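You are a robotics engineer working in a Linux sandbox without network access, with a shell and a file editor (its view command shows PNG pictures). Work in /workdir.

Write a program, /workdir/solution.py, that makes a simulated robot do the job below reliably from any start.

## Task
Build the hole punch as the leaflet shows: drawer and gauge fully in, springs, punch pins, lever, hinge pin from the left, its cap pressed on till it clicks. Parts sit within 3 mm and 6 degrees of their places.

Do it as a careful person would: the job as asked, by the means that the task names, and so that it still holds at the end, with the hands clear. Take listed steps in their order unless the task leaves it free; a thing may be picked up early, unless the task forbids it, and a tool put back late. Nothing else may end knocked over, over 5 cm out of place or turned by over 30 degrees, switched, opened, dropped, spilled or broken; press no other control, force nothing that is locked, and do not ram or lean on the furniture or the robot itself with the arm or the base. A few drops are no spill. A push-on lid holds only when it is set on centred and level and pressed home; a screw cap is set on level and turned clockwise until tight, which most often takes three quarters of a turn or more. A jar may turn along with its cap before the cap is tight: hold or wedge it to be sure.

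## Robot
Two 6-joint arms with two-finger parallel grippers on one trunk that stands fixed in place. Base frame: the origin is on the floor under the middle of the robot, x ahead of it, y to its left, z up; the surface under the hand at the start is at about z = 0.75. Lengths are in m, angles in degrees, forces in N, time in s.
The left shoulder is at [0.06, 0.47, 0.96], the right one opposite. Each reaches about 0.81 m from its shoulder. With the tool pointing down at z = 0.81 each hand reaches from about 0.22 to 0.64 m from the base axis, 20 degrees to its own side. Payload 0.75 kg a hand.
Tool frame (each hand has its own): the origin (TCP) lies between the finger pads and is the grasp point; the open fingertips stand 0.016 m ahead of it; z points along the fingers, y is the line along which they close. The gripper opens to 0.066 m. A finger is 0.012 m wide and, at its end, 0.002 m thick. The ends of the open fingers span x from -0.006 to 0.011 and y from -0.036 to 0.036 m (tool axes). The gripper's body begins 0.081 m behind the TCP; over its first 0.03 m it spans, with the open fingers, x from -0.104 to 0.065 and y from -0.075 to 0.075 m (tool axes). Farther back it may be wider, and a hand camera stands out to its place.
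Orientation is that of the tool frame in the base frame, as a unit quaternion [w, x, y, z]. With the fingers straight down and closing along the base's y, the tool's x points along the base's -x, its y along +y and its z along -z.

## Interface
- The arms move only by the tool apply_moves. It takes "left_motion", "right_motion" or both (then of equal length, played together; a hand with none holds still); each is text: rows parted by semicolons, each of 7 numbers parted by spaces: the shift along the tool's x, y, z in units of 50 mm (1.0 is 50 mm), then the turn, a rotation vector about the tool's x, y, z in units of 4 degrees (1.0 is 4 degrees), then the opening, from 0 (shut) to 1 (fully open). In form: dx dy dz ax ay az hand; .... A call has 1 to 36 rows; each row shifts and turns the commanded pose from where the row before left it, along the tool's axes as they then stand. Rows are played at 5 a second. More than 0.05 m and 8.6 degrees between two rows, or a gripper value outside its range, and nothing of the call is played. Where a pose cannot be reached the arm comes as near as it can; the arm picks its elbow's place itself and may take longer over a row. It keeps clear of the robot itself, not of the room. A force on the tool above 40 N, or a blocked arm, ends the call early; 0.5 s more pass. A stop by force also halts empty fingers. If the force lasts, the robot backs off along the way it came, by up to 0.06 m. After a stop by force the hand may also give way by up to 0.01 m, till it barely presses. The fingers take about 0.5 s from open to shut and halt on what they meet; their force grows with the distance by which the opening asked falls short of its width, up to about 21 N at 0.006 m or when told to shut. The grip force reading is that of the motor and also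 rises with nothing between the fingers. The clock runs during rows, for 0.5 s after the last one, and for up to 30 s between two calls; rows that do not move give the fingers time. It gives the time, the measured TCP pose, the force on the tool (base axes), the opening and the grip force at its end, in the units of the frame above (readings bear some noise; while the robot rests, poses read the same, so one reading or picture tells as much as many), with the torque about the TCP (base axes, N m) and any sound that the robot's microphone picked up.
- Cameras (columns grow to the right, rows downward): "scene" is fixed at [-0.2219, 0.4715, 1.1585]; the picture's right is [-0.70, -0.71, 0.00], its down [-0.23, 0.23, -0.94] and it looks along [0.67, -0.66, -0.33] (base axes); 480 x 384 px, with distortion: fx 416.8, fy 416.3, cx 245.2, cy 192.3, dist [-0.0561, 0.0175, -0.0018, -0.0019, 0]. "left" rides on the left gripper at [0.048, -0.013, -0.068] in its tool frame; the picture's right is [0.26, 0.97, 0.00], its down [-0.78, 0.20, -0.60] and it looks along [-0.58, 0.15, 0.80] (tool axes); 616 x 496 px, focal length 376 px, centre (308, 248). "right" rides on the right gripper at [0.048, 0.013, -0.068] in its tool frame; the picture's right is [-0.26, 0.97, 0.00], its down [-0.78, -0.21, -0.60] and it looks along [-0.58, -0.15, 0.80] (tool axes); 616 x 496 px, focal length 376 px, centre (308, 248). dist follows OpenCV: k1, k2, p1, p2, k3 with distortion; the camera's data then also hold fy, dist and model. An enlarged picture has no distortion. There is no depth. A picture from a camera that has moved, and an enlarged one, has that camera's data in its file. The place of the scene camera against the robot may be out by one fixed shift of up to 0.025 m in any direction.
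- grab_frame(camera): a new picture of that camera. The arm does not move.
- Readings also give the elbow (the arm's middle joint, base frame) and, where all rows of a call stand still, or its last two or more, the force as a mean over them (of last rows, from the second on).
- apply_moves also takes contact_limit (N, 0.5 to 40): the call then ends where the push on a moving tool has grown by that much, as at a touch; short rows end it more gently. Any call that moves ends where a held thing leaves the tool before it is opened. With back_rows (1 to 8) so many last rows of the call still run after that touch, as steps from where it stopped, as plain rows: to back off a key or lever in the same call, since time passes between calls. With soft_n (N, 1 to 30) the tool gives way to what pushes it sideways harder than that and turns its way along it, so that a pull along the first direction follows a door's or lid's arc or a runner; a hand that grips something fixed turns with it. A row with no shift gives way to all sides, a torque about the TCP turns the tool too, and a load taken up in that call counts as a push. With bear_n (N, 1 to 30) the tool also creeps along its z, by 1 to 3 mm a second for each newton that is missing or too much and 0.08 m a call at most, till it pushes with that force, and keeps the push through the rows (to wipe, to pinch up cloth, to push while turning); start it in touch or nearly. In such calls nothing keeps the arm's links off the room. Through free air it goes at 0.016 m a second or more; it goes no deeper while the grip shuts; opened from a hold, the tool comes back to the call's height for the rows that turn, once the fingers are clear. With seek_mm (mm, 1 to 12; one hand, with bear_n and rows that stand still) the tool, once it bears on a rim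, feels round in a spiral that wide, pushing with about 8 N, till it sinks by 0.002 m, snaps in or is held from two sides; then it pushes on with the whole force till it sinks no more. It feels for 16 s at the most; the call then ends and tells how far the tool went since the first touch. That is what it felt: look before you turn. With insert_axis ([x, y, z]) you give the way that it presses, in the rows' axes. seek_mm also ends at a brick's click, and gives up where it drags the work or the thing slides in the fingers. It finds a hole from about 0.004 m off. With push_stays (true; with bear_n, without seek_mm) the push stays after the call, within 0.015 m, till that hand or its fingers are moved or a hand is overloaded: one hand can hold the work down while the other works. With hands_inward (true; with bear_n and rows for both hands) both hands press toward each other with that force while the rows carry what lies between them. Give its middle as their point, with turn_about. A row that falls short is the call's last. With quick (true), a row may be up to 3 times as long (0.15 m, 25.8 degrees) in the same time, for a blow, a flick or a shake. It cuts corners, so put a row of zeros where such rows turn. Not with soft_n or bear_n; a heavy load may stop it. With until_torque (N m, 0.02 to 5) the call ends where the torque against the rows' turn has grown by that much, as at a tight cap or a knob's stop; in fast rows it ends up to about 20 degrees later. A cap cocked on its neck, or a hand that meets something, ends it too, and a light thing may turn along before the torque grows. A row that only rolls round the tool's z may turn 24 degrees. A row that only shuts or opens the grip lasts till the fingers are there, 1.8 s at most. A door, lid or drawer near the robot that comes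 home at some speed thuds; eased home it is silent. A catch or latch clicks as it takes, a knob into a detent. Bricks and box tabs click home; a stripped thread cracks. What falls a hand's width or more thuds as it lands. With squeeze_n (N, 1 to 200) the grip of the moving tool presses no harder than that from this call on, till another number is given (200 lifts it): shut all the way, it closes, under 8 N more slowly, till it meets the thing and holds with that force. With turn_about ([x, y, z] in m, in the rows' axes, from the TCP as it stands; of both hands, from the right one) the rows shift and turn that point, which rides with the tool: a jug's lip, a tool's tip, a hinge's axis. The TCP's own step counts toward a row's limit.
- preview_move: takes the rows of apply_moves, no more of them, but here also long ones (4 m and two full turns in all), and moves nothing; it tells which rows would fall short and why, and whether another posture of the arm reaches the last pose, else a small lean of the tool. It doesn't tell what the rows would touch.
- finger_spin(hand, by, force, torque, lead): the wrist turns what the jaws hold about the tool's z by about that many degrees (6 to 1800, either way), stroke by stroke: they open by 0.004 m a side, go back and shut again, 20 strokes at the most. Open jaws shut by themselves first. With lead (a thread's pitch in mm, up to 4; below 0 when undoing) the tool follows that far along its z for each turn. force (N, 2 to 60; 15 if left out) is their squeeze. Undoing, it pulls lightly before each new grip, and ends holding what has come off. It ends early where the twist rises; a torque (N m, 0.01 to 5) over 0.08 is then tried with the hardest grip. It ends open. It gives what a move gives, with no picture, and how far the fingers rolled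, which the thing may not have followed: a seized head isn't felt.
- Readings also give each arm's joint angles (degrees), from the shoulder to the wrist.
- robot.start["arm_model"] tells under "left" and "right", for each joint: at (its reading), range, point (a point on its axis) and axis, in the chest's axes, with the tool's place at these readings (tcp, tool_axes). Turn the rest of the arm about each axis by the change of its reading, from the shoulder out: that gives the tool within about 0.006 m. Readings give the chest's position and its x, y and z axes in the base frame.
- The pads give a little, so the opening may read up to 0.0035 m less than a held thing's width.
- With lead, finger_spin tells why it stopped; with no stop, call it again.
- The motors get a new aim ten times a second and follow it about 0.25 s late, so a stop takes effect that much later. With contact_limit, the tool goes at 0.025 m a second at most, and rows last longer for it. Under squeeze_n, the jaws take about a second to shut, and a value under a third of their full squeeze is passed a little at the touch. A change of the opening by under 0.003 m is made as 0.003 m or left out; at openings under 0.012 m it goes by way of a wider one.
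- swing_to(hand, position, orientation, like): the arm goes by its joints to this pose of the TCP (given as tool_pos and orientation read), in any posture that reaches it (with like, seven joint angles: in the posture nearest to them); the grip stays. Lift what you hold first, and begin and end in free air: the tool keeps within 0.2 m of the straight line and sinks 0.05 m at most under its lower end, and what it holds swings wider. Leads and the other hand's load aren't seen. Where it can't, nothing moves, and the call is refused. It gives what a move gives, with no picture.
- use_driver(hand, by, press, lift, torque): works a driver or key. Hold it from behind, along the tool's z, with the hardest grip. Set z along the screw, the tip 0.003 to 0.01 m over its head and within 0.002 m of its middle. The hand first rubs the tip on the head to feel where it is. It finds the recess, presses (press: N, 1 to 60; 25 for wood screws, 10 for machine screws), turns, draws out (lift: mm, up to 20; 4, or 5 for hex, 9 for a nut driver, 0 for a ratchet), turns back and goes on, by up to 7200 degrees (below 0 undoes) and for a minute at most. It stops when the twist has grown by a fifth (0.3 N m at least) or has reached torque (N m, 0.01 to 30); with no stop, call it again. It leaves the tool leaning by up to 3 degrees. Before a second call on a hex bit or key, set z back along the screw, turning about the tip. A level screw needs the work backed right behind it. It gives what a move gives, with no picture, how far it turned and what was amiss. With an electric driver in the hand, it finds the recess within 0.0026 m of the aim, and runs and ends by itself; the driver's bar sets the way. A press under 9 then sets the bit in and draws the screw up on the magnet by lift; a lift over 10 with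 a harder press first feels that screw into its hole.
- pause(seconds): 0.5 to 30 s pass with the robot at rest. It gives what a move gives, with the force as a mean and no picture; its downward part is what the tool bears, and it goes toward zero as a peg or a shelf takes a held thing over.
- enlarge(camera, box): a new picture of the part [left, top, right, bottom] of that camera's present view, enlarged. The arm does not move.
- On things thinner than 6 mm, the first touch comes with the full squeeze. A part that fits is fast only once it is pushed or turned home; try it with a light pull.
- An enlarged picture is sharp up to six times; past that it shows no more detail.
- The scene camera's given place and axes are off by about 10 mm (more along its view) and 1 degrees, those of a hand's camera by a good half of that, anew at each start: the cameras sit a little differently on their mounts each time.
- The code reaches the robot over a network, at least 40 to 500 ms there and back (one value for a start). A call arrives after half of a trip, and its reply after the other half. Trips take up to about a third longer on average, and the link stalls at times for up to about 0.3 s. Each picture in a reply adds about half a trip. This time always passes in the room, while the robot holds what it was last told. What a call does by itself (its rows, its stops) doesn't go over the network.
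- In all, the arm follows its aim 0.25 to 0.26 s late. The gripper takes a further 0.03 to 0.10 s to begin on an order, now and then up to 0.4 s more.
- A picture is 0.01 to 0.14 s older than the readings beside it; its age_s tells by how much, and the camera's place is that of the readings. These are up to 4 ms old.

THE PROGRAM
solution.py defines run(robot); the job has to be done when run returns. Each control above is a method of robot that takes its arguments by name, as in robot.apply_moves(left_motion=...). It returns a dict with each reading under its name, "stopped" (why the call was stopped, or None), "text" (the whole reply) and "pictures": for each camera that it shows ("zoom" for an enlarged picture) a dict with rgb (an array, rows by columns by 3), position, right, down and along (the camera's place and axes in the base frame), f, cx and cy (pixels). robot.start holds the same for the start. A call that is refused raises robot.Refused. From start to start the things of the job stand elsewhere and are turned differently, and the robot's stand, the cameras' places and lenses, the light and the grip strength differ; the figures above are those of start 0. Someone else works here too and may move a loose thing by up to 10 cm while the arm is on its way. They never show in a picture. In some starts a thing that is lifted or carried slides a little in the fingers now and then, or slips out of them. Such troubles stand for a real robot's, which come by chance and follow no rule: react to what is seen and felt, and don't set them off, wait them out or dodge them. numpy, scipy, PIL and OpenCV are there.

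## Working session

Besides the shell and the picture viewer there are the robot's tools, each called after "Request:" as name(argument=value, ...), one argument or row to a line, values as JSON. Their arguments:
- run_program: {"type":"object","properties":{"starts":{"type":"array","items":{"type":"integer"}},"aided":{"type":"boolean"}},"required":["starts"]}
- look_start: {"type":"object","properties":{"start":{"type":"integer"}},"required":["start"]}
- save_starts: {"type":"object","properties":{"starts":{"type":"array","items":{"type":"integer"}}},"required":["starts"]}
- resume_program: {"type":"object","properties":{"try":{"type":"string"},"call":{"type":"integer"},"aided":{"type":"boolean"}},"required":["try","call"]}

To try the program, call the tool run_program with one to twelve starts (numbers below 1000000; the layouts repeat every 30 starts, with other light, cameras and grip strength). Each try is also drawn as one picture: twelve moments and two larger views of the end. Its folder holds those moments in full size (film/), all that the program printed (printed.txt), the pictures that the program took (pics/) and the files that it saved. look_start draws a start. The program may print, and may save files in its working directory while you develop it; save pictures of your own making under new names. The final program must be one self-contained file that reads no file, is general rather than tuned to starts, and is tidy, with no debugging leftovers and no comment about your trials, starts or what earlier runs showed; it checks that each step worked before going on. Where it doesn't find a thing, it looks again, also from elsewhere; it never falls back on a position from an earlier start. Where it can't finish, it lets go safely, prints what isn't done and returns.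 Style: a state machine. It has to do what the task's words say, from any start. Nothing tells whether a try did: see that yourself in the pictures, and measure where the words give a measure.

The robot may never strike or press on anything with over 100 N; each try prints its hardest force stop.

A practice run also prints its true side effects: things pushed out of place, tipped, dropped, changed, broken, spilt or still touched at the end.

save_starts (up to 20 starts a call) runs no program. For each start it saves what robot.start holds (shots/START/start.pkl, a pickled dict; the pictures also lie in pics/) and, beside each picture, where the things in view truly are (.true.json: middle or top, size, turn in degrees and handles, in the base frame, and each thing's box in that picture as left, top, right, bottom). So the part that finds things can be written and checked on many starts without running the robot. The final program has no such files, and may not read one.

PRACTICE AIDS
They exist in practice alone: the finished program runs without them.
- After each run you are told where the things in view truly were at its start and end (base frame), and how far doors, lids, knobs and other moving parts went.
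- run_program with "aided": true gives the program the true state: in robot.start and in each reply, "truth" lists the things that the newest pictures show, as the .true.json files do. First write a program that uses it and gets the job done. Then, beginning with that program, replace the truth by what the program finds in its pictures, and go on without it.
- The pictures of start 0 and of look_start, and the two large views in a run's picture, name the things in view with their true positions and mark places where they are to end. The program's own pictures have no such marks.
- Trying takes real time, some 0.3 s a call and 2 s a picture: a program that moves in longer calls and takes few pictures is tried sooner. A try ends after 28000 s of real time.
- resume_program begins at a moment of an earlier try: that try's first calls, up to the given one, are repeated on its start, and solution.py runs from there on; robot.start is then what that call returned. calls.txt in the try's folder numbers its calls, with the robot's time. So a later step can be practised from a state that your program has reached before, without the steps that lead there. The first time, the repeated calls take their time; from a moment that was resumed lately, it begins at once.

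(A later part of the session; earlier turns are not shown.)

```bash
cd /workdir; cat src/c_models.py
```

```text
# ---------------------------------------------------------------- the things of the job

def make_board():
    s = Shape().box((-120, 160), (-345, 345), (-12, 0), bevel=0.6)
    s.box((152, 160), (-345, 345), (0, 15.4), bevel=0.6)
    s.box((-75, 75), (-85, 85), (0, 1))
    s.box((101, 123), (-195, -105), (0, 17.7), bevel=0.6)
    s.box((108, 122), (-290, -266), (0, 6), bevel=0.6)
    s.box((9, 105.5), (253, 261), (0, 8), bevel=0.6).box((9, 105.5), (289, 297), (0, 8), bevel=0.6)
    for y in (125, 175):
        s.draw(circle(3.6, (112, -y), 12), 17.7)
        s.lathe([(0, 3.5), (6, 3.5)], (105, y), sides=16)
    for y in (-303, -223):
        s.box((50, 70), (y - 4, y + 4), (0, 9.8), bevel=0.5)
        for x in (54, 63.3):
            s.box((x, x + 2.7), (y - 4, y + 4), (9.8, 12.8), bevel=0.5)
    return s.finish(1.0)


def make_base():
    s = Shape().box((-57.7, 57.7), (-61.6, 61.6), (1, 3.5), bevel=0.3).box((-58, 58), (-62, 62), (3.5, 20), bevel=1.5)
    for k in (-1, 1):
        s.box((3, 36), (k * 24, k * 46), (24, 41), bevel=0.8).box((25, 36), (k * 24, k * 46), (20, 25), bevel=0.8)
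        s.lathe([(41, 9), (44.9, 9)], (14, k * 35)).draw(circle(7.5, (14, k * 35)), 44.91)
        s.box((29, 58), (k * 52, k * 56), (20, 87), bevel=0.8).box((29, 58), (k * 45, k * 52), (61, 67), bevel=0.8)
        for x in ((29, 33.5), (54.5, 58)):
            s.box(x, (k * 45, k * 52), (67, 72.7), bevel=0.8)
        s.draw(circle(3.05, (44, 78.1), 16), k * 56, 1, k).draw(circle(3.05, (44, 78.1), 16), k * 52, 1, -k)
    s.draw(rectangle((-1.9, 29.9), (3.6, 16)), -62, 1, -1).draw(rectangle((-40, -28), (8.4, 16.2)), 62, 1, 1)
    return s.finish()


def make_drawer():
    s = Shape().box((0, 119), (-15.3, 15.3), (0, 10.6), bevel=0.8).draw(rectangle((2.1, 116.4), (-13.4, 13.4)), 10.6)
    return s.box((-2.65, 0), (-17.95, 17.95), (-1, 14), bevel=0.8).box((-18, -2.65), (-6.9, 6.9), (-1.4, 16.6), bevel=1.5).finish()


def make_gauge():
    return Shape().box((0, 100), (-5.65, 5.65), (0, 7.3), bevel=0.6).box((-12, 0), (-9.2, 9.2), (0, 22.7), bevel=1.5).finish()


def make_spring():
    return Shape().lathe([(0, 6.35), (17.4, 6.35)], bevel=0.7).draw(circle(4.7), 17.4).finish()


def make_pin():
    return Shape().lathe([(0, 7), (7, 7)]).lathe([(-34.5, 3), (0, 3)]).finish()


def make_lever():
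    s = Shape().lathe([(-51.5, 6.95), (51.5, 6.95)], axis=1, bevel=0.5).box((-10, 9.7), (-51.5, 51.5), (-10.85, -6.85), bevel=0.8)
    wing = np.vstack([[(-9, 44.2)], circle(5.45, (-40.5, 38.75), 16, 0)[4:8], [(-53.8, 25.4)]])
    handle = np.vstack([[(-50, 25.1)], circle(8.1, (-91.9, 17), 16, 0)[4:9]])
    for outline in (wing, handle):
        s.prism(np.vstack([outline, outline * [1, -1]]), (-10.85, -6.85), bevel=0.8)
    for k in (-1, 1):
        s.box((-91.9, -5.5), (k * 22.2, k * 25.1), (-6.85, 0.7), bevel=0.8).draw(circle(2.9, sides=16), k * 51.5, 1, k)
    return s.finish()


def octagonal(profile):
    """An eight-sided solid along x from pairs of level and width across the flats."""
    return Shape().solid(np.vstack([layer(octagon(width), level, 0) for level, width in profile]))


def make_hinge_pin():
    s = octagonal([(-11.7, 10.8), (-10.9, 12.05), (0, 12.05)])
    return s.lathe([(0, 2.47), (121.5, 2.47), (124.5, 1.1)], axis=0, creases=False).draw(circle(1.1, sides=8), 124.5, 0).finish()


def make_cap():
    return octagonal([(-15.9, 10.2), (-14.3, 12.05), (0, 12.05)]).draw(octagon(6), 0, 0).finish()


def make_leaflet():
    return Shape().prism([(172, -12), (385, 255), (400, 255), (400, -12)], (-260, 260), axis=1).finish(8)


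@functools.lru_cache(maxsize=200)
def make_fingers(gap_mm, whole_hand=False):
    """The fingers in the tool's frame; the whole hand has the gripper's body and the camera as well."""
    s = Shape()
    for k in (-1, 1):
        def sides(z):
            return k * (gap_mm / 2 + 0.08 + 0.0974 * (16 - z)), k * (gap_mm / 2 + 1.8 + 0.4365 * (16 - z))

        s.solid([(x, y, z) for z in (16, -38) for x in (-0.9 - 0.357 * (16 - z), 9.1 + 0.193 * (16 - z)) for y in sides(z)])
        s.lines = [line for line in s.lines if s.corners[list(line[:2]), 2].max() > 0 or whole_hand]
        knee = [(19.5, -38), (12.5, -39)] + list(circle(8.5, (18, -48.84), 16)[[2, 1, 0, 15, 14, 13, 12]])
        s.solid([(x, y, z) for x, z in knee for y in (sides(z)[0], sides(-38)[1])], edges=whole_hand)
        s.box((-20, 20), (k * (gap_mm / 2 + 7), sides(-38)[1]), (-81, -38 if whole_hand else -57), edges=whole_hand)
    if whole_hand:
        s.box((-30, 45), (-75, 75), (-190, -81)).box((-104, 65), (-45, 45), (-150, -81)).box((32, 64), (-30, 30), (-81, -60))
    return s.finish(3 if whole_hand else 0.5)


BOARD, BASE, LEAFLET = make_board(), make_base(), make_leaflet()
TABLE = Shape().box((-400, 600), (-800, 800), (-40, -12)).finish(100)
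PLATFORM = Shape().box((-300, 185), (-600, 600), (700, 840)).finish(100)


class Grip:
    """A way to hold a part: the point between the fingertips, the closing line and the way of the fingers.

    With no width it is a way to push the part with the edge of the shut fingertips.
    """
    PINCH, NAIL = np.array([4, 0, 12]) * MM, np.array([-0.9, 0, 16]) * MM

    def __init__(self, point, closing, approach, width, leans, cost=0.0, for_fitting=True):
        self.point, self.closing, self.approach = np.array(point) * MM, unit(closing), unit(approach)
        self.width, self.leans, self.cost, self.for_fitting = width * MM, leans, cost, for_fitting
        self.touch = self.PINCH if width else self.NAIL

    def tool(self, lean):
        """The tool's pose in the part's frame, leaning toward its camera by so many degrees."""
        axes = np.c_[np.cross(self.closing, self.approach), self.closing, self.approach] @ turn(Y * -lean * DEG)
        return pose(self.point - axes @ self.touch, axes)


class Kind:
    """A sort of part: its shape, the ways it can lie and the ways it can be held.

    Round ones have an axis; end_for_end turns round one whose two ends look much the same.
    """

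    def __init__(self, shape, weight_centre, undersides, grips, axis=None, end_for_end=None):
        self.shape, self.grips, self.axis, self.end_for_end = shape, grips, axis, end_for_end
        self.centre = np.array(weight_centre) * MM
        self.rests = [self._resting(unit(down)) for down in undersides]
        self.long = shape.radius > 0.04

    def _resting(self, down):
        """The pose in which the part lies on that side, its weight's centre over the origin."""
        planes = ConvexHull(self.shape.corners).equations
        depth = -(planes[:, :3] @ self.centre + planes[:, 3])
        face = np.argmax(planes[:, :3] @ down / depth)
        normal = planes[face, :3]
        rotation = turn(X * np.pi) @ turn_onto(normal, Z) if normal[2] > 0.5 else turn_onto(normal, -Z)
        return pose(Z * depth[face] - rotation @ self.centre, rotation)

    def spins(self):
        """The turns about its axis that leave a part looking the same."""
        return [np.eye(4)] if self.axis is None else [pose(rotation=turn(self.axis * a * DEG)) for a in range(0, 360, 15)]

    def levelled(self, place):
        """The same pose of a round part, spun so that its y lies level."""
        side = np.cross(Z, place[:3, :3] @ (Z if self.axis is None else self.axis))
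        if self.axis is not Z or np.linalg.norm(side) < 0.2:
            return place
        local = place[:3, :3].T @ unit(side)
        return place @ pose(rotation=turn(self.axis * np.arctan2(np.cross(Y, local) @ self.axis, local @ Y)))


def both_ways(point, closing, approach, width, leans, **options):
    return [Grip(point, closing * k, approach, width, leans, **options) for k in (1, -1)]


USUAL_LEANS, ANY_LEAN = (20, 28, 12, 36), (0, 15, -15, 30)
DRAWER = Kind(make_drawer(), (48, 0, 4), [-Z, Z, Y, -Y],
              [Grip((72, 0, 7.5), Y, -Z, 30.7, USUAL_LEANS)] + both_ways((50, 0, 7.5), Y, -Z, 30.7, ANY_LEAN, for_fitting=False))
GAUGE = Kind(make_gauge(), (25, 0, 7), [-Z, Y, -Y],
             [Grip((64, 0, 6), Y, -Z, 11.3, USUAL_LEANS)] + both_ways((28, 0, 6), Y, -Z, 11.3, ANY_LEAN, for_fitting=False)
             + both_ways((-6, 0, 17), X, -Z, 12, (-40, 50), for_fitting=False, cost=20))
SPRING = Kind(make_spring(), (0, 0, 9), [-Z, X],
              [Grip((0, 0, 11.5), Y, -Z, 13, USUAL_LEANS + (5, -45, -52)), Grip((-2.5, 0, 12.5), Y, -Z, 13, USUAL_LEANS, cost=8)], axis=Z)
PIN = Kind(make_pin(), (0, 0, -7), [-Z, X, Z], [Grip((0, 0, 3), Y, -Z, 14, USUAL_LEANS + (5, -15, -30, -45, -52))], axis=Z)
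LEVER = Kind(make_lever(), (-25, 0, -6), [-Z], both_ways((-24, 0, -0.5), Y, -Z, 50.2, (12, 20, 4, 28, -10, -20)))
HINGE_PIN = Kind(make_hinge_pin(), (30, 0, 0), [-Z],
                 [Grip((-7, 0, -1), Y, -Z, 12, USUAL_LEANS)] + both_ways((30, 0, 0), Y, -Z, 5, ANY_LEAN, for_fitting=False), axis=X)
CAP = Kind(make_cap(), (-8.5, 0, 0), [-Z, X, -X],
           [Grip((-10, 0, 0.5), Y, -Z, 12, USUAL_LEANS + (50, 60)), Grip((-5, 0, 0.5), -Y, -Z, 12, (50,), for_fitting=False)],
           axis=X, end_for_end=at(-15.9, 0, 0, 180))


class Seat:
    """A part's place on the base and its way in. Distances are millimetres short of the place.

    The tip leads, and meets an opening at each of the mouths. Within the slack the part counts as home;
    that is measured at its mark, which stays in sight.
    """

    def __init__(self, kind, place, way, tip, mouths, let_go, slack, push=None, rests_on=()):
        self.kind, self.pose, self.way, self.tip = kind, place, way, np.array(tip) * MM
        self.mouths, self.let_go, self.slack = np.array(mouths) * MM, let_go * MM, slack * MM
        self.push, self.rests_on = push, rests_on
        self.mark = push.point if push else kind.shape.middle

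    def short(self, distance):
        return moved(self.pose, -self.way * distance)

    def spin_of(self, place):
        """How a round part at that place is spun about its axis, against the seat."""
        if self.kind.axis is None:
            return np.eye(3)
        rotation = self.pose[:3, :3].T @ place[:3, :3]
        return turn_onto(rotation @ self.kind.axis, self.kind.axis) @ rotation

    def misfit(self, place, point):
        """How far a point of the part is short of its place and off its way, and the part's tilt in degrees."""
        away = apply(place, point) - apply(self.pose, point)
        tilt = turn_vector((self.pose[:3, :3] @ self.spin_of(place)).T @ place[:3, :3])
        return -away @ self.way, np.linalg.norm(np.cross(away, self.way)), np.linalg.norm(tilt) / DEG


def push_at(x, z, leans):
    return Grip((x, 0, z), Y, -Z, 0, leans)


LOW_PUSH, FLAT_PUSH = (32, 27, 38, 23), (80, 72, 60, 45, 30)
SEATS = {
    "drawer": Seat(DRAWER, at(14, -62, 4.8, 90), Y, (119, 0, 5), [119], 87, 1.5, push_at(-18, 8, LOW_PUSH)),
    "gauge": Seat(GAUGE, at(-34, 62, 8.6, -90), -Y, (100, 0, 3.6), [100], 77, 1.5, push_at(-12, 7, LOW_PUSH)),
    "left spring": Seat(SPRING, at(14, 35, 41), -Z, (0, 0, 0), [3.7], 0.3, 2),
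    "right spring": Seat(SPRING, at(14, -35, 41), -Z, (0, 0, 0), [3.7], 0.3, 2),
    "left pin": Seat(PIN, at(14, 35, 59), -Z, (0, 0, -34.5), [34.5, 16.5], 2, 2.2, rests_on=["left spring"]),
    "right pin": Seat(PIN, at(14, -35, 59), -Z, (0, 0, -34.5), [34.5, 16.5], 2, 2.2, rests_on=["right spring"]),
    "lever": Seat(LEVER, at(44, 0, 78), -Z, (0, 0, -10), [19.8, 5.5], 0.3, 1.5),
    "hinge pin": Seat(HINGE_PIN, at(44, 56, 78, -90), -Y, (124.5, 0, 0), [124.5, 120, 16.5], 1, 3,
                      push_at(-11.7, 0, FLAT_PUSH), rests_on=["lever"]),
    "cap": Seat(CAP, at(44, -56.5, 78, 90), Y, (0, 0, 0), [12], 2.2, 1.8, push_at(-15.9, 0, FLAT_PUSH), rests_on=["hinge pin"]),
}
```

```bash
cd /workdir; cat src/d_vision.py src/e_kinematics.py src/f_belief.py
```

```text
# ---------------------------------------------------------------- pictures and fitting

class View:
    """One picture with the camera's pose and the things that may stand in the way."""

    def __init__(self, picture, camera=None):
        self.rgb = picture["rgb"]
        self.f, self.centre = picture["f"], np.array([picture["cx"], picture["cy"]]) - 0.5
        self.size = np.array(self.rgb.shape[1::-1])
        self.camera = camera
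        self.screens, self.hands = [], []
        self.smooth = cv2.GaussianBlur(np.sqrt(self.rgb.astype(np.float32) + 12) * 20, (0, 0), 0.8)
        slope = np.linalg.norm(self.smooth[::4, 2::4] - self.smooth[::4, :-2:4], axis=2) / 2
        self.grain = max(0.7, np.median(slope[slope > 0.05]))

    def project(self, points):
        """Pixels of points in the camera's frame."""
        return points[..., :2] / np.maximum(points[..., 2:], 1e-3) * self.f + self.centre

    def pixels(self, points):
        return self.project(apply(inverse(self.camera), points))

    def within(self, pixels, margin=3):
        return ((pixels > margin) & (pixels < self.size - 1 - margin)).all(-1)

    def on_plane(self, pixels, height):
        """Where the rays through the pixels meet a level plane."""
        rays = np.insert((np.asarray(pixels, float) - self.centre) / self.f, 2, 1, axis=-1) @ self.camera[:3, :3].T
        return self.camera[:3, 3] + rays * (height - self.camera[2, 3]) / np.minimum(rays[..., 2:], -1e-3)

    def sample(self, pixels):
        flat = pixels.reshape(len(pixels), -1, 2).astype(np.float32)
        values = cv2.remap(self.smooth, flat, None, cv2.INTER_LINEAR, borderMode=cv2.BORDER_REPLICATE)
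        return values.reshape(pixels.shape[:-1] + (3,))

    def hidden(self, points):
        hidden = np.zeros(len(points), bool)
        for shape, place, swell in self.screens if len(points) else []:
            back = inverse(place)
            hidden |= shape.hides(apply(back, self.camera[:3, 3]), apply(back, points), swell)
        return hidden

    def contrast(self, pixels, normals, reach):
        """Edge strength, in units of the grain, along the normals at each pixel from -reach to reach."""
        across = np.arange(-reach - 1, reach + 2)[None, :, None, None] * normals[:, None, None]
        along = np.array([-1.5, 0, 1.5])[None, None, :, None] * (normals[:, ::-1] * [1, -1])[:, None, None]
        profile = self.sample(pixels[:, None, None] + across + along).mean(2)
        return np.linalg.norm(profile[:, 2:] - profile[:, :-2], axis=2) / 2 / self.grain


class Edges:
    """The edge samples of a shape that one view shows, and how they move with the shape's pose."""

    def __init__(self, view, shape, place, step=5.0, most=450):
        relative = inverse(view.camera) @ place
        eye = inverse(relative)[:3, 3]
        index, points, probes, outline = shape.edges_facing(eye)
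        local = apply(relative, points)
        pixels = view.project(local)
        run = view.project(local + shape.tangent[index] @ relative[:3, :3].T * shape.spacing) - pixels
        length = np.linalg.norm(run, axis=1) * view.within(pixels) * (local[:, 2] > 0.02)
        step = max(step, length.sum() / (2.5 * most))
        keep = np.flatnonzero(shape.rank[index] < length / step)
        keep = keep[~shape.hides(eye, probes[keep])]
        keep = keep[~view.hidden(apply(place, probes[keep]))]
        if len(keep) > most:
            keep = keep[np.linspace(0, len(keep) - 1, most).astype(int)]
        self.view, self.count = view, len(keep)
        self.index, self.points, self.pixels, self.outline = index[keep], points[keep], pixels[keep], outline[keep]
        self.normals = unit(run[keep])[:, ::-1] * [1, -1]
        local = local[keep]
        inward = -(self.normals * local[:, :2]).sum(1) / local[:, 2]
        self.gradient = np.c_[self.normals, inward] * view.f / local[:, 2:] @ relative[:3, :3]
        self.jacobian = np.c_[self.gradient, np.cross(self.points, self.gradient)]

    def peaks(self, reach):
        """Offsets and merits of the picture's edges along each sample's normal."""
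        strength = self.view.contrast(self.pixels, self.normals, reach + 1)
        before, here, after = strength[:, :-2], strength[:, 1:-1], strength[:, 2:]
        peak = (here >= before) & (here > after) & (here > 1.6)
        rival = cv2.dilate(strength.astype(np.float32), np.ones((1, 7), np.uint8))[:, 1:-1]
        offsets = np.arange(-reach, reach + 1) + peak * 0.5 * (before - after) / np.minimum(before - 2 * here + after, -1e-6)
        return offsets, peak * (here ** 2 / (here ** 2 + 12)) * (here / (rival + 1e-6))


def nearest_peaks(offsets, merits, expected, width):
    """The best edge near each expected offset, and its merit less the distance."""
    worth = merits * np.exp(-0.5 * ((offsets - expected[:, None]) / width) ** 2)
    best = worth.argmax(1)
    rows = np.arange(len(best))
    return offsets[rows, best], worth[rows, best]


class Fit:
    """A pose found in pictures: how sure it is, and which share of the expected edges was there."""

    def __init__(self, place, covariance, support=0.0, count=0):
        self.pose, self.covariance, self.support, self.count = place, covariance, support, count


def gather_edges(sights, place, reach, most=450):
    groups = [Edges(view, shape, place, most=most // len(sights) + 40) for view, shape in sights]
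    groups = [group for group in groups if group.count]
    if sum(group.count for group in groups) < 6:
        return None
    offsets, merits = (np.vstack(part) for part in zip(*(group.peaks(reach) for group in groups)))
    return np.vstack([group.jacobian for group in groups]), offsets, merits


def best_start(jacobian, offsets, merits, covariance, tries):
    """Lets many poses drawn from the covariance slide onto the edges, and gives the best one's step."""
    reach = offsets.shape[1] // 2
    grid = np.arange(-reach, reach + 1)
    values, vectors = np.linalg.eigh(covariance)
    root = vectors * np.sqrt(np.maximum(values, 1e-18))
    basis = jacobian @ root
    draws = np.random.default_rng(0).normal(size=(tries, 6)) * np.linspace(0, 1.5, tries)[:, None] ** 0.5
    rows = np.arange(len(basis))
    for width in (reach / 4 + 1, reach / 8 + 1, 1.5, 1.0):
        worth = merits[:, None, :] * np.exp(-0.5 * ((offsets[:, None, :] - grid[None, :, None]) / width) ** 2)
        aim, weight = np.take_along_axis(offsets, worth.argmax(2), 1), worth.max(2)
        for _ in range(3):
            shift = draws @ basis.T
            cell = np.clip(np.round(shift).astype(int) + reach, 0, 2 * reach)
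            w = weight[rows, cell] * (np.abs(shift) < reach + 1)
            normal = np.einsum("kn,ni,nj->kij", w, basis, basis, optimize=True) / (4 * width ** 2) + np.eye(6)
            draws = np.linalg.solve(normal, ((w * aim[rows, cell]) @ basis / (4 * width ** 2))[..., None])[..., 0]
    shift = draws @ basis.T
    cell = np.clip(np.round(shift).astype(int) + reach, 0, 2 * reach)
    score = (weight[rows, cell] * (np.abs(shift) < reach + 1)).sum(1) - (draws ** 2).sum(1) * (0.3 + len(rows) / 300)
    return root @ draws[score.argmax()]


def fit_shape(sights, guess, covariance, start=None, scatter=None):
    """Fits a shape's edges to its views, held to the guess by the covariance of its step."""
    place, scatter = guess if start is None else start, covariance if scatter is None else scatter
    stiffness = np.linalg.inv(covariance)
    found = gather_edges(sights, place, 1, 100)
    if found is None:
        return Fit(guess, covariance)
    wander = np.percentile(np.sqrt(np.einsum("ni,ij,nj->n", found[0], scatter, found[0])), 80)
    if wander > 1:
        found = gather_edges(sights, place, int(np.clip(2.5 * wander, 5, 40)), 200) or found
        place = stepped(place, best_start(*found, scatter, int(np.clip(25 * wander, 40, 200))))
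    for width in (2.5, 1.5, 1.0):
        found = gather_edges(sights, place, 6)
        if found is None:
            return Fit(guess, covariance)
        jacobian, offsets, merits = found
        step, pull = np.zeros(6), difference(guess, place)
        for _ in range(5):
            aim, weight = nearest_peaks(offsets, merits, jacobian @ step, width)
            weighted = jacobian * (weight / (3 * width ** 2))[:, None]
            normal = weighted.T @ jacobian + stiffness
            step = np.linalg.solve(normal, weighted.T @ aim - stiffness @ pull)
        place = stepped(place, step)
    support = nearest_peaks(offsets, merits, jacobian @ step, 1.3)[1].mean()
    return Fit(place, np.linalg.inv(normal), support, len(jacobian))


class Evidence:
    """For each pixel and edge direction, how much it speaks for a new thing's edge being there."""
    BINS = 8

    def __init__(self, view, known, slack):
        dx, dy = (cv2.Sobel(view.smooth, cv2.CV_32F, i, 1 - i, scale=1 / 8) for i in (1, 0))
        xx, yy, xy = (dx * dx).sum(2), (dy * dy).sum(2), (dx * dy).sum(2)
        angle = 0.5 * np.arctan2(2 * xy, xx - yy)
        strength = np.sqrt((xx + yy + np.hypot(xx - yy, 2 * xy)) / 2) / np.float32(view.grain)
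        grid = np.dstack(np.meshgrid(*(np.arange(n, dtype=np.float32) for n in view.size)))
        across = np.dstack([np.cos(angle), np.sin(angle)])
        for side in (-1, 1):
            strength_beside = cv2.remap(strength, grid + side * across, None, cv2.INTER_LINEAR)
            angle[strength < strength_beside] = np.nan
        merit = (strength > 1.6) * strength ** 2 / (strength ** 2 + 12)
        blind = np.zeros((self.BINS,) + merit.shape, np.uint8)
        for shape, place in known:
            edges = Edges(view, shape, place, 2.0, 4000)
            column, row = np.round(edges.pixels).astype(int).T
            for shift in (-0.5, 0.5):
                blind[self.bin_of(edges.normals, shift), row, column] = 1
        covered = self.cover(view)
        disc = cv2.getStructuringElement(cv2.MORPH_ELLIPSE, (2 * slack + 1,) * 2)
        self.view, self.maps = view, np.zeros(blind.shape, np.float32)
        for k in range(self.BINS):
            unknown = ~(cv2.dilate(blind[k], np.ones((5, 5), np.uint8)) | covered).astype(bool)
            mine = (merit * unknown * (np.cos(2 * (angle - k * np.pi / self.BINS)) > 0.8)).astype(np.float32)
            near = cv2.GaussianBlur(cv2.dilate(mine, disc), (0, 0), 0.3 + slack / 3)
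            self.maps[k] = (near - np.maximum(0.25, cv2.blur(near, (41, 41)))) * unknown
        self.maps[:, [0, -1]] = self.maps[:, :, [0, -1]] = 0
        self.openness = cv2.blur(1 - covered.astype(np.float32), (121, 121), borderType=cv2.BORDER_CONSTANT)

    def shows(self, point):
        """The share of the surroundings of a point that the picture shows."""
        pixel = self.view.pixels(point)
        return self.openness[int(pixel[1]), int(pixel[0])] if self.view.within(pixel) else 0.0

    @staticmethod
    def cover(view):
        covered = np.zeros(view.size[::-1], np.uint8)
        for shape, place, _ in view.hands:
            for corners in shape.pieces:
                local = apply(inverse(view.camera) @ place, corners)
                if (local[:, 2] > 0.005).sum() > 2:
                    pixels = np.clip(view.project(local[local[:, 2] > 0.005]), -9999, 9999).astype(np.int32)
                    cv2.fillConvexPoly(covered, cv2.convexHull(pixels), 1)
        return cv2.dilate(covered, np.ones((9, 9), np.uint8))

    def bin_of(self, normals, shift=0.0):
        return np.round(np.arctan2(normals[:, 1], normals[:, 0]) / np.pi * self.BINS + shift).astype(int) % self.BINS

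    def scores(self, shape, place, shifts):
        """The mean evidence along the shape's edges, for the pose shifted in many ways."""
        view = self.view
        relative = inverse(view.camera) @ place
        if not view.within(view.project(apply(relative, shape.middle)), -60):
            return np.zeros(len(shifts))
        points, tangents = shape.sketch(inverse(relative)[:3, 3])
        local = apply(relative, points)
        run = view.project(local + tangents @ relative[:3, :3].T * MM) - view.project(local)
        spots = local.astype(np.float32).T[:, None] + (shifts @ view.camera[:3, :3]).astype(np.float32).T[:, :, None]
        scale = np.float32(view.f) / np.maximum(spots[2], 0.01)
        column, row = (np.clip(spots[k] * scale + np.float32(view.centre[k] + 0.5), 0, view.size[k] - 1).astype(np.int32) for k in (0, 1))
        return self.maps.ravel()[(self.bin_of(run[:, ::-1] * [1, -1]) * view.size[1] + row) * view.size[0] + column].mean(1)


def search(evidences, shape, rests, yaws, region, step, count=6):
    """The best poses of a shape that rests within a region of the board, given as spans of x and y."""
    cells = np.arange(-7, 8) * step
    shifts = np.array([(x, y, 0) for x in cells for y in cells])
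    tiles = itertools.product(*(np.arange(low + 7 * step, high + 7 * step, 15 * step) for low, high in region))
    found = []
    for tile in tiles:
        showing = heapq.nlargest(3, evidences, key=lambda evidence: evidence.shows(np.r_[tile, 0.015]))
        for rest, yaw in itertools.product(rests, yaws):
            place = pose([*tile, 0], turn(Z * yaw * DEG)) @ rest
            scores = sum(evidence.scores(shape, place, shifts) for evidence in showing)
            found.append((scores.max(), moved(place, shifts[scores.argmax()])))
    best = []
    for score, place in sorted(found, key=lambda entry: -entry[0])[:400]:
        ends = apply(place, shape.corners)
        if len(best) < count and all(np.abs(ends - apply(other, shape.corners)).max() > 4 * step for _, other in best):
            best.append((score, place))
    return best


def fit_fingers(sights, guess, covariance):
    """Searches for the fingers in views of several openings, all round where they are expected."""
    cells = np.arange(-14, 15) * MM
    shifts = np.array(list(itertools.product(cells, cells, cells * 2))) @ sights[0][0].camera[:3, :3].T
    scores = sum(Evidence(view, [], 3).scores(shape, guess, shifts) for view, shape in sights)
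    fits = []
    for _ in range(8):
        shift = shifts[scores.argmax()]
        scores[np.linalg.norm(shifts - shift, axis=1) < 3.5 * MM] = -np.inf
        fits.append(fit_shape(sights, guess, covariance, moved(guess, shift), spread(1.0, 0.7)))
    return max(fits, key=lambda fit: fit.support)


# ---------------------------------------------------------------- kinematics of one arm

UPPER_ARM, FOREARM, WRIST_TO_TCP = 0.30585, 0.3, 0.1997
ELBOW_KINK = 11.27 * DEG
JOINT_LOW = np.array([-170, -100, 24, -170, 10, -171]) * DEG
JOINT_HIGH = np.array([170, 67, 174, 170, 121, 171]) * DEG


def turns(axis, angles):
    """Rotation matrices about a coordinate axis for an array of angles."""
    k = skew(axis)
    return np.eye(3) + np.sin(angles)[..., None, None] * k + (1 - np.cos(angles))[..., None, None] * (k @ k)


def chain(joints):
    """Elbow, wrist and tool pose, from the shoulder, for any array of joint angles."""
    q = np.moveaxis(np.asarray(joints), -1, 0)
    swivel = turns(Z, q[0])
    elbow = (swivel @ turns(Y, q[1] + ELBOW_KINK))[..., 2] * UPPER_ARM
    forearm = swivel @ turns(Y, q[1] + q[2])
    wrist = elbow + forearm[..., 2] * FOREARM
    tool = np.zeros(q.shape[1:] + (4, 4))
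    tool[..., :3, :3] = forearm @ turns(Z, q[3]) @ turns(Y, q[4]) @ turns(Z, q[5])
    tool[..., :3, 3] = wrist + tool[..., :3, 2] * WRIST_TO_TCP
    tool[..., 3, 3] = 1
    return elbow, wrist, tool


def forward(joints):
    return chain(joints)[2]


def backward(tool):
    """Joint angles, elbow up, for any array of tool poses from the shoulder."""
    wrist = tool[..., :3, 3] - tool[..., :3, 2] * WRIST_TO_TCP
    swivel = np.arctan2(wrist[..., 1], wrist[..., 0])
    span = np.linalg.norm(wrist, axis=-1)
    bend = np.arccos(np.clip((span ** 2 - UPPER_ARM ** 2 - FOREARM ** 2) / (2 * UPPER_ARM * FOREARM), -1, 1))
    upper = np.arccos(wrist[..., 2] / span) - np.arctan2(FOREARM * np.sin(bend), UPPER_ARM + FOREARM * np.cos(bend))
    hand = np.swapaxes(turns(Z, swivel) @ turns(Y, upper + bend), -1, -2) @ tool[..., :3, :3]
    return np.stack([swivel, upper - ELBOW_KINK, bend + ELBOW_KINK, np.arctan2(hand[..., 1, 2], hand[..., 0, 2]),
                     np.arccos(np.clip(hand[..., 2, 2], -1, 1)), np.arctan2(hand[..., 2, 1], -hand[..., 2, 0])], -1)


def joint_twists(joints):
    """How each joint moves the tool, as columns of steps along the tool's axes."""
    nudged = forward(joints + np.vstack([np.zeros(6), np.eye(6) * 1e-6]))
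    return np.array([difference(nudged[0], tool) for tool in nudged[1:]]).T / 1e-6


def joint_margin(joints):
    """Degrees left to the nearest joint limit."""
    return np.minimum(joints - JOINT_LOW, JOINT_HIGH - joints).min(-1) / DEG


def sag_and_friction(joints):
    """How far each joint's aim has to lead to bear the arm's weight, and to overcome its friction."""
    elbow, wrist, tool = chain(joints)
    upper, fore, hand = ((p[..., 0] * np.cos(joints[..., 0]) + p[..., 1] * np.sin(joints[..., 0]))
                         for p in (elbow, wrist, tool[..., :3, 3]))
    on_shoulder = 7.75 * upper + 8.25 * fore + 4.5 * hand
    on_elbow = on_shoulder - 20.5 * upper
    sag, friction = np.zeros(joints.shape), np.zeros(joints.shape) + [0.29, 0.15, 0.38, 0.15, 0.15, 0.27]
    sag[..., 1], sag[..., 2], sag[..., 4] = -0.13 - 0.133 * on_shoulder, -0.146 * on_elbow, -0.06
    friction[..., 1] += 0.079 * on_shoulder
    return sag * DEG, friction * DEG


# ---------------------------------------------------------------- what is known about all poses

class Belief:
    """A Kalman filter over a tree of poses. The root is the parts board, its origin under the punch."""

    def __init__(self):
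        self.local, self.parent, self.slot = {}, {}, {}
        self.offsets, self.readings = {}, {}
        self.covariance = np.zeros((0, 0))

    def put(self, name, parent, local, covariance):
        """Enters a pose, or starts it afresh."""
        if name not in self.slot:
            self.slot[name] = slice(len(self.covariance), len(self.covariance) + 6)
            self.covariance = np.pad(self.covariance, (0, 6))
        self.local[name], self.parent[name] = local, parent
        slot = self.slot[name]
        self.covariance[slot], self.covariance[:, slot] = 0, 0
        self.covariance[slot, slot] = covariance

    def put_arm(self, hand, shoulder, joints, mount):
        self.put(f"{hand} shoulder", "stand", shoulder, spread(4, 0.7))
        self.put(f"{hand} joints", f"{hand} shoulder", forward(joints), np.diag((np.array([2, 2, 2, 4, 4, 4]) * DEG) ** 2))
        self.put(hand, f"{hand} joints", np.eye(4), PLAY)
        self.put(f"{hand} camera", hand, mount, spread([4, 4, 8], 0.7))
        self.offsets[f"{hand} joints"], self.readings[f"{hand} joints"] = np.zeros(6), joints

    def read_joints(self, hand, joints):
        """Follows an arm. What the readings miss fades and grows anew as the joints travel."""
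        name, slot = f"{hand} joints", self.slot[hand]
        kept = np.exp(-np.linalg.norm(joints - self.readings[name]) / PLAY_SPAN)
        self.readings[name], self.local[name] = joints, forward(joints + self.offsets[name])
        self.local[hand] = between(np.eye(4), self.local[hand], kept)
        self.covariance[slot] *= kept
        self.covariance[:, slot] *= kept
        self.loosen(hand, PLAY * (1 - kept ** 2))

    def loosen(self, name, covariance):
        self.covariance[self.slot[name], self.slot[name]] += covariance

    def world(self, name):
        return np.eye(4) if name is None else self.world(self.parent[name]) @ self.local[name]

    def joints_for(self, hand, tool):
        """The joint readings at which the tool truly has this pose; takes arrays of poses too."""
        return backward(inverse(self.world(f"{hand} shoulder")) @ tool @ inverse(self.local[hand])) - self.offsets[f"{hand} joints"]

    def tool_at(self, hand, joints):
        return self.world(f"{hand} shoulder") @ forward(joints + self.offsets[f"{hand} joints"]) @ self.local[hand]

    def _sway(self, name, seen_from):
        """How a pose moves, along its own axes and against another one, with each unknown."""
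        sway, back = np.zeros((6, len(self.covariance))), inverse(self.world(name))
        for link, sign in ((name, 1), (seen_from, -1)):
            while link is not None:
                twists = joint_twists(self.readings[link] + self.offsets[link]) if link in self.offsets else np.eye(6)
                sway[:, self.slot[link]] += sign * lever_of(back @ self.world(link)) @ twists
                link = self.parent[link]
        return sway

    def doubt(self, name, seen_from=None):
        sway = self._sway(name, seen_from)
        return sway @ self.covariance @ sway.T

    def correct(self, name, seen_from, place, covariance, prior):
        """Takes in a pose and its covariance that were found, against another pose, from that prior."""
        sway, weight = self._sway(name, seen_from), np.linalg.inv(prior)
        gain = self.covariance @ sway.T @ weight
        relative = inverse(self.world(seen_from)) @ place
        slack = (np.eye(6) - sway @ gain) @ difference(self.world(name), place)
        for share in (0, 1, 1):
            step = gain @ (difference(self.world(name), self.world(seen_from) @ relative) - share * slack)
            for link, slot in self.slot.items():
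                if link in self.offsets:
                    self.offsets[link] = self.offsets[link] + step[slot]
                    self.local[link] = forward(self.readings[link] + self.offsets[link])
                else:
                    self.local[link] = stepped(self.local[link], step[slot])
        self.covariance -= gain @ (prior - covariance) @ gain.T
        self.covariance = (self.covariance + self.covariance.T) / 2

    def assume(self, name, seen_from, place, covariance):
        """Takes in what follows from a touch: the pose is there, within that covariance."""
        prior = self.doubt(name, seen_from) + spread(0.01, 0.01)
        trust = prior @ np.linalg.inv(prior + covariance)
        now = self.world(name)
        self.correct(name, seen_from, stepped(now, trust @ difference(now, place)), prior - trust @ prior, prior)

    def attach(self, name, parent):
        """From now on the pose rides with another one."""
        change, slot = np.eye(len(self.covariance)), self.slot[name]
        change[slot] = self._sway(name, parent)
        self.local[name], self.parent[name] = inverse(self.world(parent)) @ self.world(name), parent
        self.covariance = change @ self.covariance @ change.T


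PLAY, PLAY_SPAN = spread(0.9, 0.25), 30 * DEG
```

```bash
cd /workdir; cat src/g_arm.py src/h_scene.py
```

```text
# ---------------------------------------------------------------- moving the arms

FULL_GAP = 0.066
CAMERA_PLACES = {"left": (0.048, -0.013, -0.068), "right": (0.048, 0.013, -0.068)}
STIFFNESS = np.array([70, 230, 200, 10, 50, 10])


def pose_from(position, quaternion):
    return pose(position, Rotation.from_quat(np.roll(quaternion, -1)).as_matrix())


def camera_pose(picture):
    return pose(picture["position"], Rotation.from_matrix(np.c_[picture["right"], picture["down"], picture["along"]]).as_matrix())


class Arm:
    """One arm's readings, and the aim that its rows have built up."""

    def __init__(self, start, hand):
        self.hand = hand
        self.shoulder = pose(np.add(start["chest position"], start["arm_model"][hand]["point"][1]))
        self.misread, self.drag = np.zeros(3), np.ones(6)
        self.read(start)
        self.aim, self.opening = self.joints, self.gap
        self.mount = pose(CAMERA_PLACES[hand], self.told[:3, :3].T @ camera_pose(start["pictures"][hand])[:3, :3])

    def read(self, reply):
        self.told = pose_from(reply[f"{self.hand}_tool_pos"], reply[f"{self.hand}_orientation"])
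        self.joints = backward(inverse(self.shoulder) @ moved(self.told, self.misread))
        self.gap, self.force = reply[f"{self.hand}_finger_gap"], np.array(reply[f"{self.hand}_force"])

    def read_camera(self, picture):
        """A picture tells the pose more finely than the readings, which are brought into line with it."""
        tool = camera_pose(picture) @ inverse(self.mount)
        self.joints = backward(inverse(self.shoulder) @ tool)
        self.misread += 0.4 * np.clip(tool[:3, 3] - self.told[:3, 3] - self.misread, -MM, MM)

    def lead(self, joints):
        sag, friction = sag_and_friction(joints)
        return sag, friction * self.drag

    def resting_aim(self, joints=None):
        joints = self.joints if joints is None else joints
        return joints + self.lead(joints)[0]

    def sliding_aims(self, path):
        """Aims that carry the joints along a path against weight and friction."""
        padded = np.vstack([self.joints, self.joints, path, path[-1]])
        way = np.tanh((padded[3:] - padded[:-3]) / (0.04 * DEG))
        sag, friction = self.lead(path)
        aims = path + sag + friction * way
        return np.vstack([aims, aims[-1], aims[-1], aims[-1]]), way[-1]

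    def learn(self, target, way):
        """Where a free move has ended tells where the robot's aim truly lies, and how strong the friction is."""
        short = target - self.joints
        self.aim = self.aim - 0.35 * short / max(1, np.abs(short).max() / (2 * DEG))
        sliding = np.clip(short, -0.3 * DEG, 0.3 * DEG) * (np.abs(way) > 0.9)
        self.drag = np.clip(self.drag + 0.05 * sliding * way / self.lead(target)[1], 0.6, 1.7)

    def rows(self, aims, openings):
        tools, rows = forward(np.vstack([self.aim, aims])), []
        for before, after, opening in zip(tools, tools[1:], openings):
            step = difference(before, after)
            numbers = np.r_[step[:3] / 0.05, step[3:] / (4 * DEG), np.clip(opening / FULL_GAP, 0, 1)]
            rows.append(" ".join(f"{number:.6f}" for number in numbers))
        return ";".join(rows)


def timed(path, pace):
    """Spreads a path of joint angles over rows, easing in and out; pace is a share of the top speed."""
    legs = [np.linspace(a, b, int(np.abs(b - a).max() / (3 * DEG)) + 1, endpoint=False) for a, b in zip(path, path[1:])]
    path = np.vstack([*legs, path[-1]])
    tools = forward(path)
    steps = np.array([size_of(difference(a, b)) for a, b in zip(tools, tools[1:])])
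    cost = np.maximum((steps / [42, 7]).max(1), np.abs(np.diff(path, axis=0)).max(1) / (9 * DEG)) / pace
    clock = np.r_[0, np.cumsum(cost + 1e-9)]
    count = int(np.ceil(clock[-1])) + 2
    speed = np.minimum(1, np.minimum(np.arange(count) + 1, count - np.arange(count)) / 3 + 0.17)
    times = np.cumsum(speed) / speed.sum() * clock[-1]
    return np.array([np.interp(times, clock, column) for column in path.T]).T


class Mover:
    """Sends rows to the robot and keeps the belief in step with the readings."""

    def __init__(self, robot, belief):
        self.robot, self.belief = robot, belief
        self.arms = {hand: Arm(robot.start, hand) for hand in HANDS}
        self.clicked = False

    def take(self, reply):
        for hand, arm in self.arms.items():
            arm.read(reply)
            self.belief.read_joints(hand, arm.joints)
        return self.listen(reply)

    def listen(self, reply):
        sounds = " ".join(line for line in reply["text"].splitlines() if line.startswith("heard"))
        self.clicked = self.clicked or "snap" in sounds or "click" in sounds
        return reply

    def anchor(self, hand):
        """Sets the robot's aim outright to where the arm stands, so that the rows count from a known pose."""
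        arm = self.arms[hand]
        arm.aim = arm.resting_aim()
        aim = arm.shoulder @ forward(arm.aim)
        try:
            self.take(self.robot.swing_to(hand=hand, position=aim[:3, 3].tolist(),
                                          orientation=np.roll(Rotation.from_matrix(aim[:3, :3]).as_quat(), 1).tolist()))
        except self.robot.Refused:
            pass

    def play(self, aims, openings=None):
        """Plays aims for one or both hands. Gives the reason if the robot stopped short."""
        count = max(len(a) for a in aims.values())
        openings = {hand: np.atleast_1d((openings or {}).get(hand, self.arms[hand].opening)) for hand in aims}
        for first in range(0, count, 36):
            index = np.arange(first, min(count, first + 36))
            reason = self._send({hand: [np.take(it[hand], index, 0, mode="clip") for it in (aims, openings)] for hand in aims})
            if reason:
                for hand in aims:
                    self.anchor(hand)
                return reason
        return None

    def _send(self, motions):
        try:
            reply = self.robot.apply_moves(**{f"{hand}_motion": self.arms[hand].rows(*motion) for hand, motion in motions.items()})
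        except self.robot.Refused as refusal:
            return f"refused: {refusal}"
        for hand, (aims, openings) in motions.items():
            self.arms[hand].aim, self.arms[hand].opening = aims[-1], openings[-1]
        return self.take(reply)["stopped"] or next((key for key in reply if "out of reach" in key), None)

    def follow(self, hand, path, pace=1.0, opening=None, free=True):
        """Moves along a path of joint angles and comes to rest at its end."""
        arm = self.arms[hand]
        path = timed(np.vstack([arm.joints, path]), pace)
        aims, way = arm.sliding_aims(path)
        reason = self.play({hand: np.vstack([aims, arm.resting_aim(path[-1])])}, None if opening is None else {hand: opening})
        if free and not reason:
            arm.learn(path[-1], way)
        return reason

    def line_to(self, hand, tool, start=None):
        """Joint angles along the straight way to a pose of the tool."""
        start = self.belief.world(hand) if start is None else start
        step = difference(start, tool)
        count = int(max(size_of(step)) / 10) + 1
        return self.belief.joints_for(hand, np.array([stepped(start, step * (k + 1) / count) for k in range(count)]))

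    def glide(self, hand, tool, pace=0.3, opening=None, free=True):
        return self.follow(hand, self.line_to(hand, tool), pace, opening, free)

    def settle(self, hand, tool, within, point=Grip.PINCH, pace=0.15):
        """Brings a point of the tool to its place within so many millimetres, as far as the readings tell."""
        for _ in range(3):
            shift, angle = size_of(difference(self.belief.world(hand) @ pose(point), tool @ pose(point)))
            reason = (shift > within or angle > within) and self.glide(hand, tool, pace)
            if reason:
                return reason
        return None

    def set_opening(self, hand, opening, rows=1):
        """Opens or shuts the fingers, over several rows for a gentle touch."""
        arm = self.arms[hand]
        openings = np.linspace(min(arm.opening, arm.gap + 0.006), opening, rows + 1)[1:]
        return self.play({hand: [arm.aim] * (rows + 4)}, {hand: openings})


# ---------------------------------------------------------------- the things on the board, and looking at them

def other(hand):
    return HANDS[hand == "left"]


def lying_doubt(place, shift_mm, yaw_deg, lift_mm=0.3, tip_deg=0.4):
    """Covariance of the pose of a thing that rests on something level."""
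    return spread([shift_mm, shift_mm, lift_mm], [tip_deg, tip_deg, yaw_deg], pose(rotation=place[:3, :3].T))


class Scene:
    """The things whose places are known, the room they take, and the pictures that keep them up to date."""
    MODEL_ERROR, SIZE_ERROR = spread(0.12, 0.12), 0.25 * MM

    def __init__(self, robot):
        self.robot, self.belief = robot, Belief()
        self.mover = Mover(robot, self.belief)
        self.arms = self.mover.arms
        self.shapes, self.lost_at = {None: BOARD}, collections.defaultdict(list)
        self.lenses = {hand: View(robot.start["pictures"][hand]) for hand in HANDS}
        stand = inverse(pose([0.37, -0.04, 0.762]))
        self.belief.put("stand", None, stand, spread([70, 100, 6], [0.3, 0.3, 4], inverse(stand)))
        for hand, arm in self.arms.items():
            self.belief.put_arm(hand, arm.shoulder, arm.joints, arm.mount)

    def enter(self, name, shape, place, covariance):
        self.shapes[name] = shape
        self.belief.put(name, None, place, covariance)

    def forget(self, name):
        if self.shapes.pop(name, None):
            self.lost_at[name].append(self.belief.world(name)[:3, 3])

    def swap(self, a, b):
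        """Lets two parts that are alike change names."""
        for table in (self.belief.local, self.belief.parent, self.belief.slot):
            table[a], table[b] = table[b], table[a]

    def held_by(self, hand):
        return next((name for name in self.shapes if name and self.belief.parent[name] == hand), None)

    def hand_shape(self, hand, gap=None):
        return make_fingers(round((self.arms[hand].gap if gap is None else gap) / MM), True)

    def free_hands(self):
        return [hand for hand in HANDS if not self.held_by(hand)]

    def showing(self, name):
        """Some points on a part where it is not inside another thing."""
        points = apply(self.belief.world(name), self.shapes[name].feelers)
        outside = np.all([shape.distance(apply(inverse(place), points)) > 0.5 * MM for shape, place in self.things([None, name])], 0)
        if self.belief.parent[name] == "base":
            local = apply(inverse(self.belief.world("base")), points)
            outside &= np.abs(local[:, 1]) > 0.057 if SEATS[name].push else True
        points = points[outside] if outside.any() else points
        return points[::len(points) // 60 + 1]

    def faces(self, hand, points):
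        """Whether a hand's camera has the points in its picture, and near enough."""
        local = apply(inverse(self.belief.world(f"{hand} camera")), points.mean(0))
        return 0.03 < local[2] < 0.4 and self.lenses[hand].within(self.lenses[hand].project(local))

    def things(self, but=()):
        return [(shape, self.belief.world(name)) for name, shape in self.shapes.items() if name not in but]

    def furniture(self):
        """The leaflet's stand, the table and the platform that the robot stands on."""
        return [(LEAFLET, np.eye(4)), (TABLE, np.eye(4)), (PLATFORM, self.belief.world("stand"))]

    def picture(self, hand, points=None, margin=0.012):
        """A picture from a hand's camera; enlarged on the points, if there are any."""
        camera, arm = f"{hand} camera", self.arms[hand]
        if points is None:
            picture = self.mover.listen(self.robot.grab_frame(camera=hand))["pictures"][hand]
        else:
            picture = self.mover.listen(self.robot.enlarge(camera=hand, box=self._box(hand, points, margin)))["pictures"]["zoom"]
        arm.read_camera(picture)
        self.belief.read_joints(hand, arm.joints)
        view = View(picture, self.belief.world(camera))
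        view.hand, view.wide = hand, points is None
        return view

    def _box(self, hand, points, margin):
        lens = self.lenses[hand]
        local = apply(inverse(self.belief.world(f"{hand} camera")), np.atleast_2d(points))
        pixels, full = lens.project(local), lens.size
        need = np.ptp(pixels, axis=0) + 2 * margin * lens.f / max(local[:, 2].min(), 0.05)
        size = full * np.clip((need / full).max(), 1 / 5, 0.98)
        corner = np.clip((pixels.min(0) + pixels.max(0) - size) / 2, 0, full - size)
        return [int(round(number)) for number in np.r_[corner, corner + size]]

    def shows(self, hand, cameras, points):
        """How well each camera pose shows each point, past the open fingers."""
        view = self.lenses[hand]
        view.camera, view.hands = self.belief.local[f"{hand} camera"], [(make_fingers(66), np.eye(4), 0)]
        free = cv2.erode(1 - Evidence.cover(view), np.ones((41, 41), np.uint8), borderValue=0)
        local = np.einsum("kni,kij->knj", points - cameras[:, None, :3, 3], cameras[:, :3, :3])
        column, row = np.moveaxis(np.clip(view.project(local), 0, view.size - 1).astype(int), -1, 0)
        return free[row, column] * np.clip((0.5 - np.linalg.norm(local, axis=2)) / 0.2, 0, 1)

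    def stage(self, view):
        """Gives a new view the present poses of its camera and of the hands."""
        view.camera = self.belief.world(f"{view.hand} camera")
        view.hands = []
        for hand in HANDS:
            gap = self.arms[hand].gap + 0.002 * (self.held_by(hand) is not None)
            view.hands.append((make_fingers(round(gap / MM, 1), hand != view.hand), self.belief.world(hand), 0.7 * MM))

    def screen(self, view, but):
        view.screens = view.hands + [(shape, place, 0.0) for shape, place in self.things(but)]

    def _surprise(self, view, name):
        """Which pose may be much farther off than thought, by how much, and where to start looking for it."""
        place = self.belief.world(name)
        if name is None:
            return view.hand, spread(4, 1.2), []
        if self.belief.parent[name] in HANDS:
            pinch = inverse(self.belief.local[name]) @ pose(Grip.PINCH)
            swings = [place @ pinch @ pose(rotation=turn(Y * angle * DEG)) @ inverse(pinch) for angle in (8, -8, 16, -16, 25, -25)]
            return name, spread([3, 0.4, 3], [0.7, 8, 0.7], pinch), swings
        if self.belief.parent[name] == "base":
            middle = pose(apply(inverse(place), self.showing(name).mean(0)))
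            return name, spread(3.5, 6, middle), [moved(place, 0.006 * way) for way in (X, -X, Y, -Y, Z)]
        shifts = [moved(place, 0.008 * np.array([np.cos(angle), np.sin(angle), 0])) for angle in np.arange(6) * 60 * DEG]
        return name, lying_doubt(place, 5, 5, *((0.01, 0.01) if name == "base" else (1.5, 4))), shifts

    def _model_error(self, view, name):
        """A part's size is known too roughly to tell its distance well."""
        if name not in SEATS:
            return self.MODEL_ERROR
        shape = self.shapes[name]
        sight = np.r_[apply(inverse(self.belief.world(name)), view.camera[:3, 3]) - shape.middle, 0, 0, 0]
        return self.MODEL_ERROR + np.outer(sight, sight) * (self.SIZE_ERROR / min(2 * shape.radius, 0.04)) ** 2

    def measure(self, view, name):
        """Fits a thing in a new view and, if enough of its edges are there, takes that into the belief."""
        belief, camera = self.belief, f"{view.hand} camera"
        self.stage(view)
        self.screen(view, [name])
        sights, guess = [(view, self.shapes[name])], belief.world(name)
        error = self._model_error(view, name)
        prior = belief.doubt(name, camera) + error
        fit = fit_shape(sights, guess, prior)
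        if fit.support < 0.8 and fit.count > 25 and (name or view.wide):
            link, looser, starts = self._surprise(view, name)
            belief.loosen(link, looser)
            wide_prior = belief.doubt(name, camera) + error
            rival = fit_shape(sights, guess, wide_prior)
            for start in starts if max(fit.support, rival.support) < 0.58 and fit.count > 80 else []:
                rival = max(rival, fit_shape(sights, guess, wide_prior, start, wide_prior / 4), key=lambda it: it.support * (it.count > 60))
            if rival.support > max(fit.support + 0.07 + 12 / fit.count, 0.5) and rival.count > 0.7 * fit.count:
                fit, prior = rival, wide_prior
            else:
                belief.loosen(link, -looser)
        fit.taken = fit.support > 0.4 and fit.count > 15
        if fit.taken:
            belief.correct(name, camera, fit.pose, fit.covariance, prior)
            self.stage(view)
        return fit

    def prefers(self, views, name, places, doubt):
        """Takes one of some other poses for a part if the views together speak clearly for it."""
        for view in views:
            self.screen(view, [name])
        sights, parent = [(view, self.shapes[name]) for view in views], self.belief.parent[name]
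        old = fit_shape(sights, self.belief.world(name), spread(1.5, 2, pose(self.shapes[name].middle)))
        new = max((fit_shape(sights, place, doubt) for place in places), key=lambda fit: fit.support * (fit.count > 0.6 * old.count))
        if new.support < max(old.support + 0.05, 0.43):
            return False
        self.belief.put(name, parent, inverse(self.belief.world(parent)) @ new.pose, new.covariance + spread(0.7, 1.5))
        return True

    def look(self, hand, names=(), points=None, margin=0.012):
        """Takes a picture and measures the board, the punch's base and the named things in it."""
        view = self.picture(hand, points, margin)
        view.fits = {name: self.measure(view, name) for name in dict.fromkeys((None, "base", *names)) if name in self.shapes}
        return view

    def find_board(self, hand):
        """Searches a picture for the board with the base on it."""
        view, camera = self.picture(hand), f"{hand} camera"
        self.stage(view)
        view.screens = view.hands
        shape = Shape().add(BOARD).add(BASE).finish(1.0)
        core = Shape().box((-75, 75), (-85, 85), (0, 1)).add(BASE).finish(1.0)
        prior = self.belief.doubt(None, camera) + self.MODEL_ERROR
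        region = [(-span, span) for span in np.minimum(2.5 * np.sqrt(np.diag(prior)[:2]), 0.2)]
        starts = search([Evidence(view, [], 4)], core, [np.eye(4)], np.arange(-15, 16, 5), region, 4 * MM, 5)
        fits = [fit_shape([(view, core)], np.eye(4), prior, start, spread(6, 3)) for _, start in starts]
        fit = max(fits, key=lambda fit: fit.support * min(fit.count, 300))
        fit = fit_shape([(view, shape)], np.eye(4), prior, fit.pose, fit.covariance * 9)
        if fit.support < 0.35 or fit.count < 100:
            return False
        self.belief.correct(None, camera, fit.pose, fit.covariance, prior)
        if "base" not in self.shapes:
            self.enter("base", BASE, np.eye(4), lying_doubt(np.eye(4), 1.5, 1.0, 0.1, 0.05))
        return True

    def find_fingers(self, hand):
        """Finds how the camera sits on its hand, from the fingers at several openings."""
        sights = []
        for opening in (0.02, 0.04, FULL_GAP):
            self.mover.set_opening(hand, opening)
            sights.append((self.picture(hand), make_fingers(round(self.arms[hand].gap / MM, 1))))
        camera = f"{hand} camera"
        for view, _ in sights:
            view.camera = self.belief.world(camera)
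        guess, prior = self.belief.world(hand), self.belief.doubt(hand, camera) + spread(0.1, 0.1)
        fit = fit_fingers(sights, guess, prior)
        if fit.support > 0.5:
            self.belief.correct(hand, camera, fit.pose, fit.covariance, prior)
        return fit.support > 0.5

    def clearance(self, hand, tool, gap=None, load=None, but=(), within=0.03):
        """Least distance of a hand, and of a load given as shape and pose in the tool, from everything else."""
        bodies = [(self.hand_shape(hand, gap), tool)] + ([(load[0], tool @ load[1])] if load else [])
        things = self.things((*but, self.held_by(hand) or "")) + self.furniture()
        gaps = [shape.gap_to(body, inverse(place) @ where, within) for shape, place in things for body, where in bodies]
        return min(gaps)

    def arm_clearance(self, hand, joints, other_joints=None):
        """Least distance from the other arm, were this one to stand at these joint angles."""
        other_joints = self.arms[other(hand)].joints if other_joints is None else other_joints
        limbs = []
        for name, angles in ((hand, joints), (other(hand), other_joints)):
            elbow, wrist, tool = chain(angles)
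            limbs.append(apply(self.arms[name].shoulder, np.vstack([np.linspace(elbow, wrist, 7), apply(tool, [[0, 0, -0.15]])])))
        links = np.linalg.norm(limbs[0][:, None] - limbs[1], axis=2).min() - 0.11
        relative = inverse(self.belief.tool_at(hand, joints)) @ self.belief.tool_at(other(hand), other_joints)
        return min(links, self.hand_shape(hand).gap_to(self.hand_shape(other(hand)), relative, 0.05))
```

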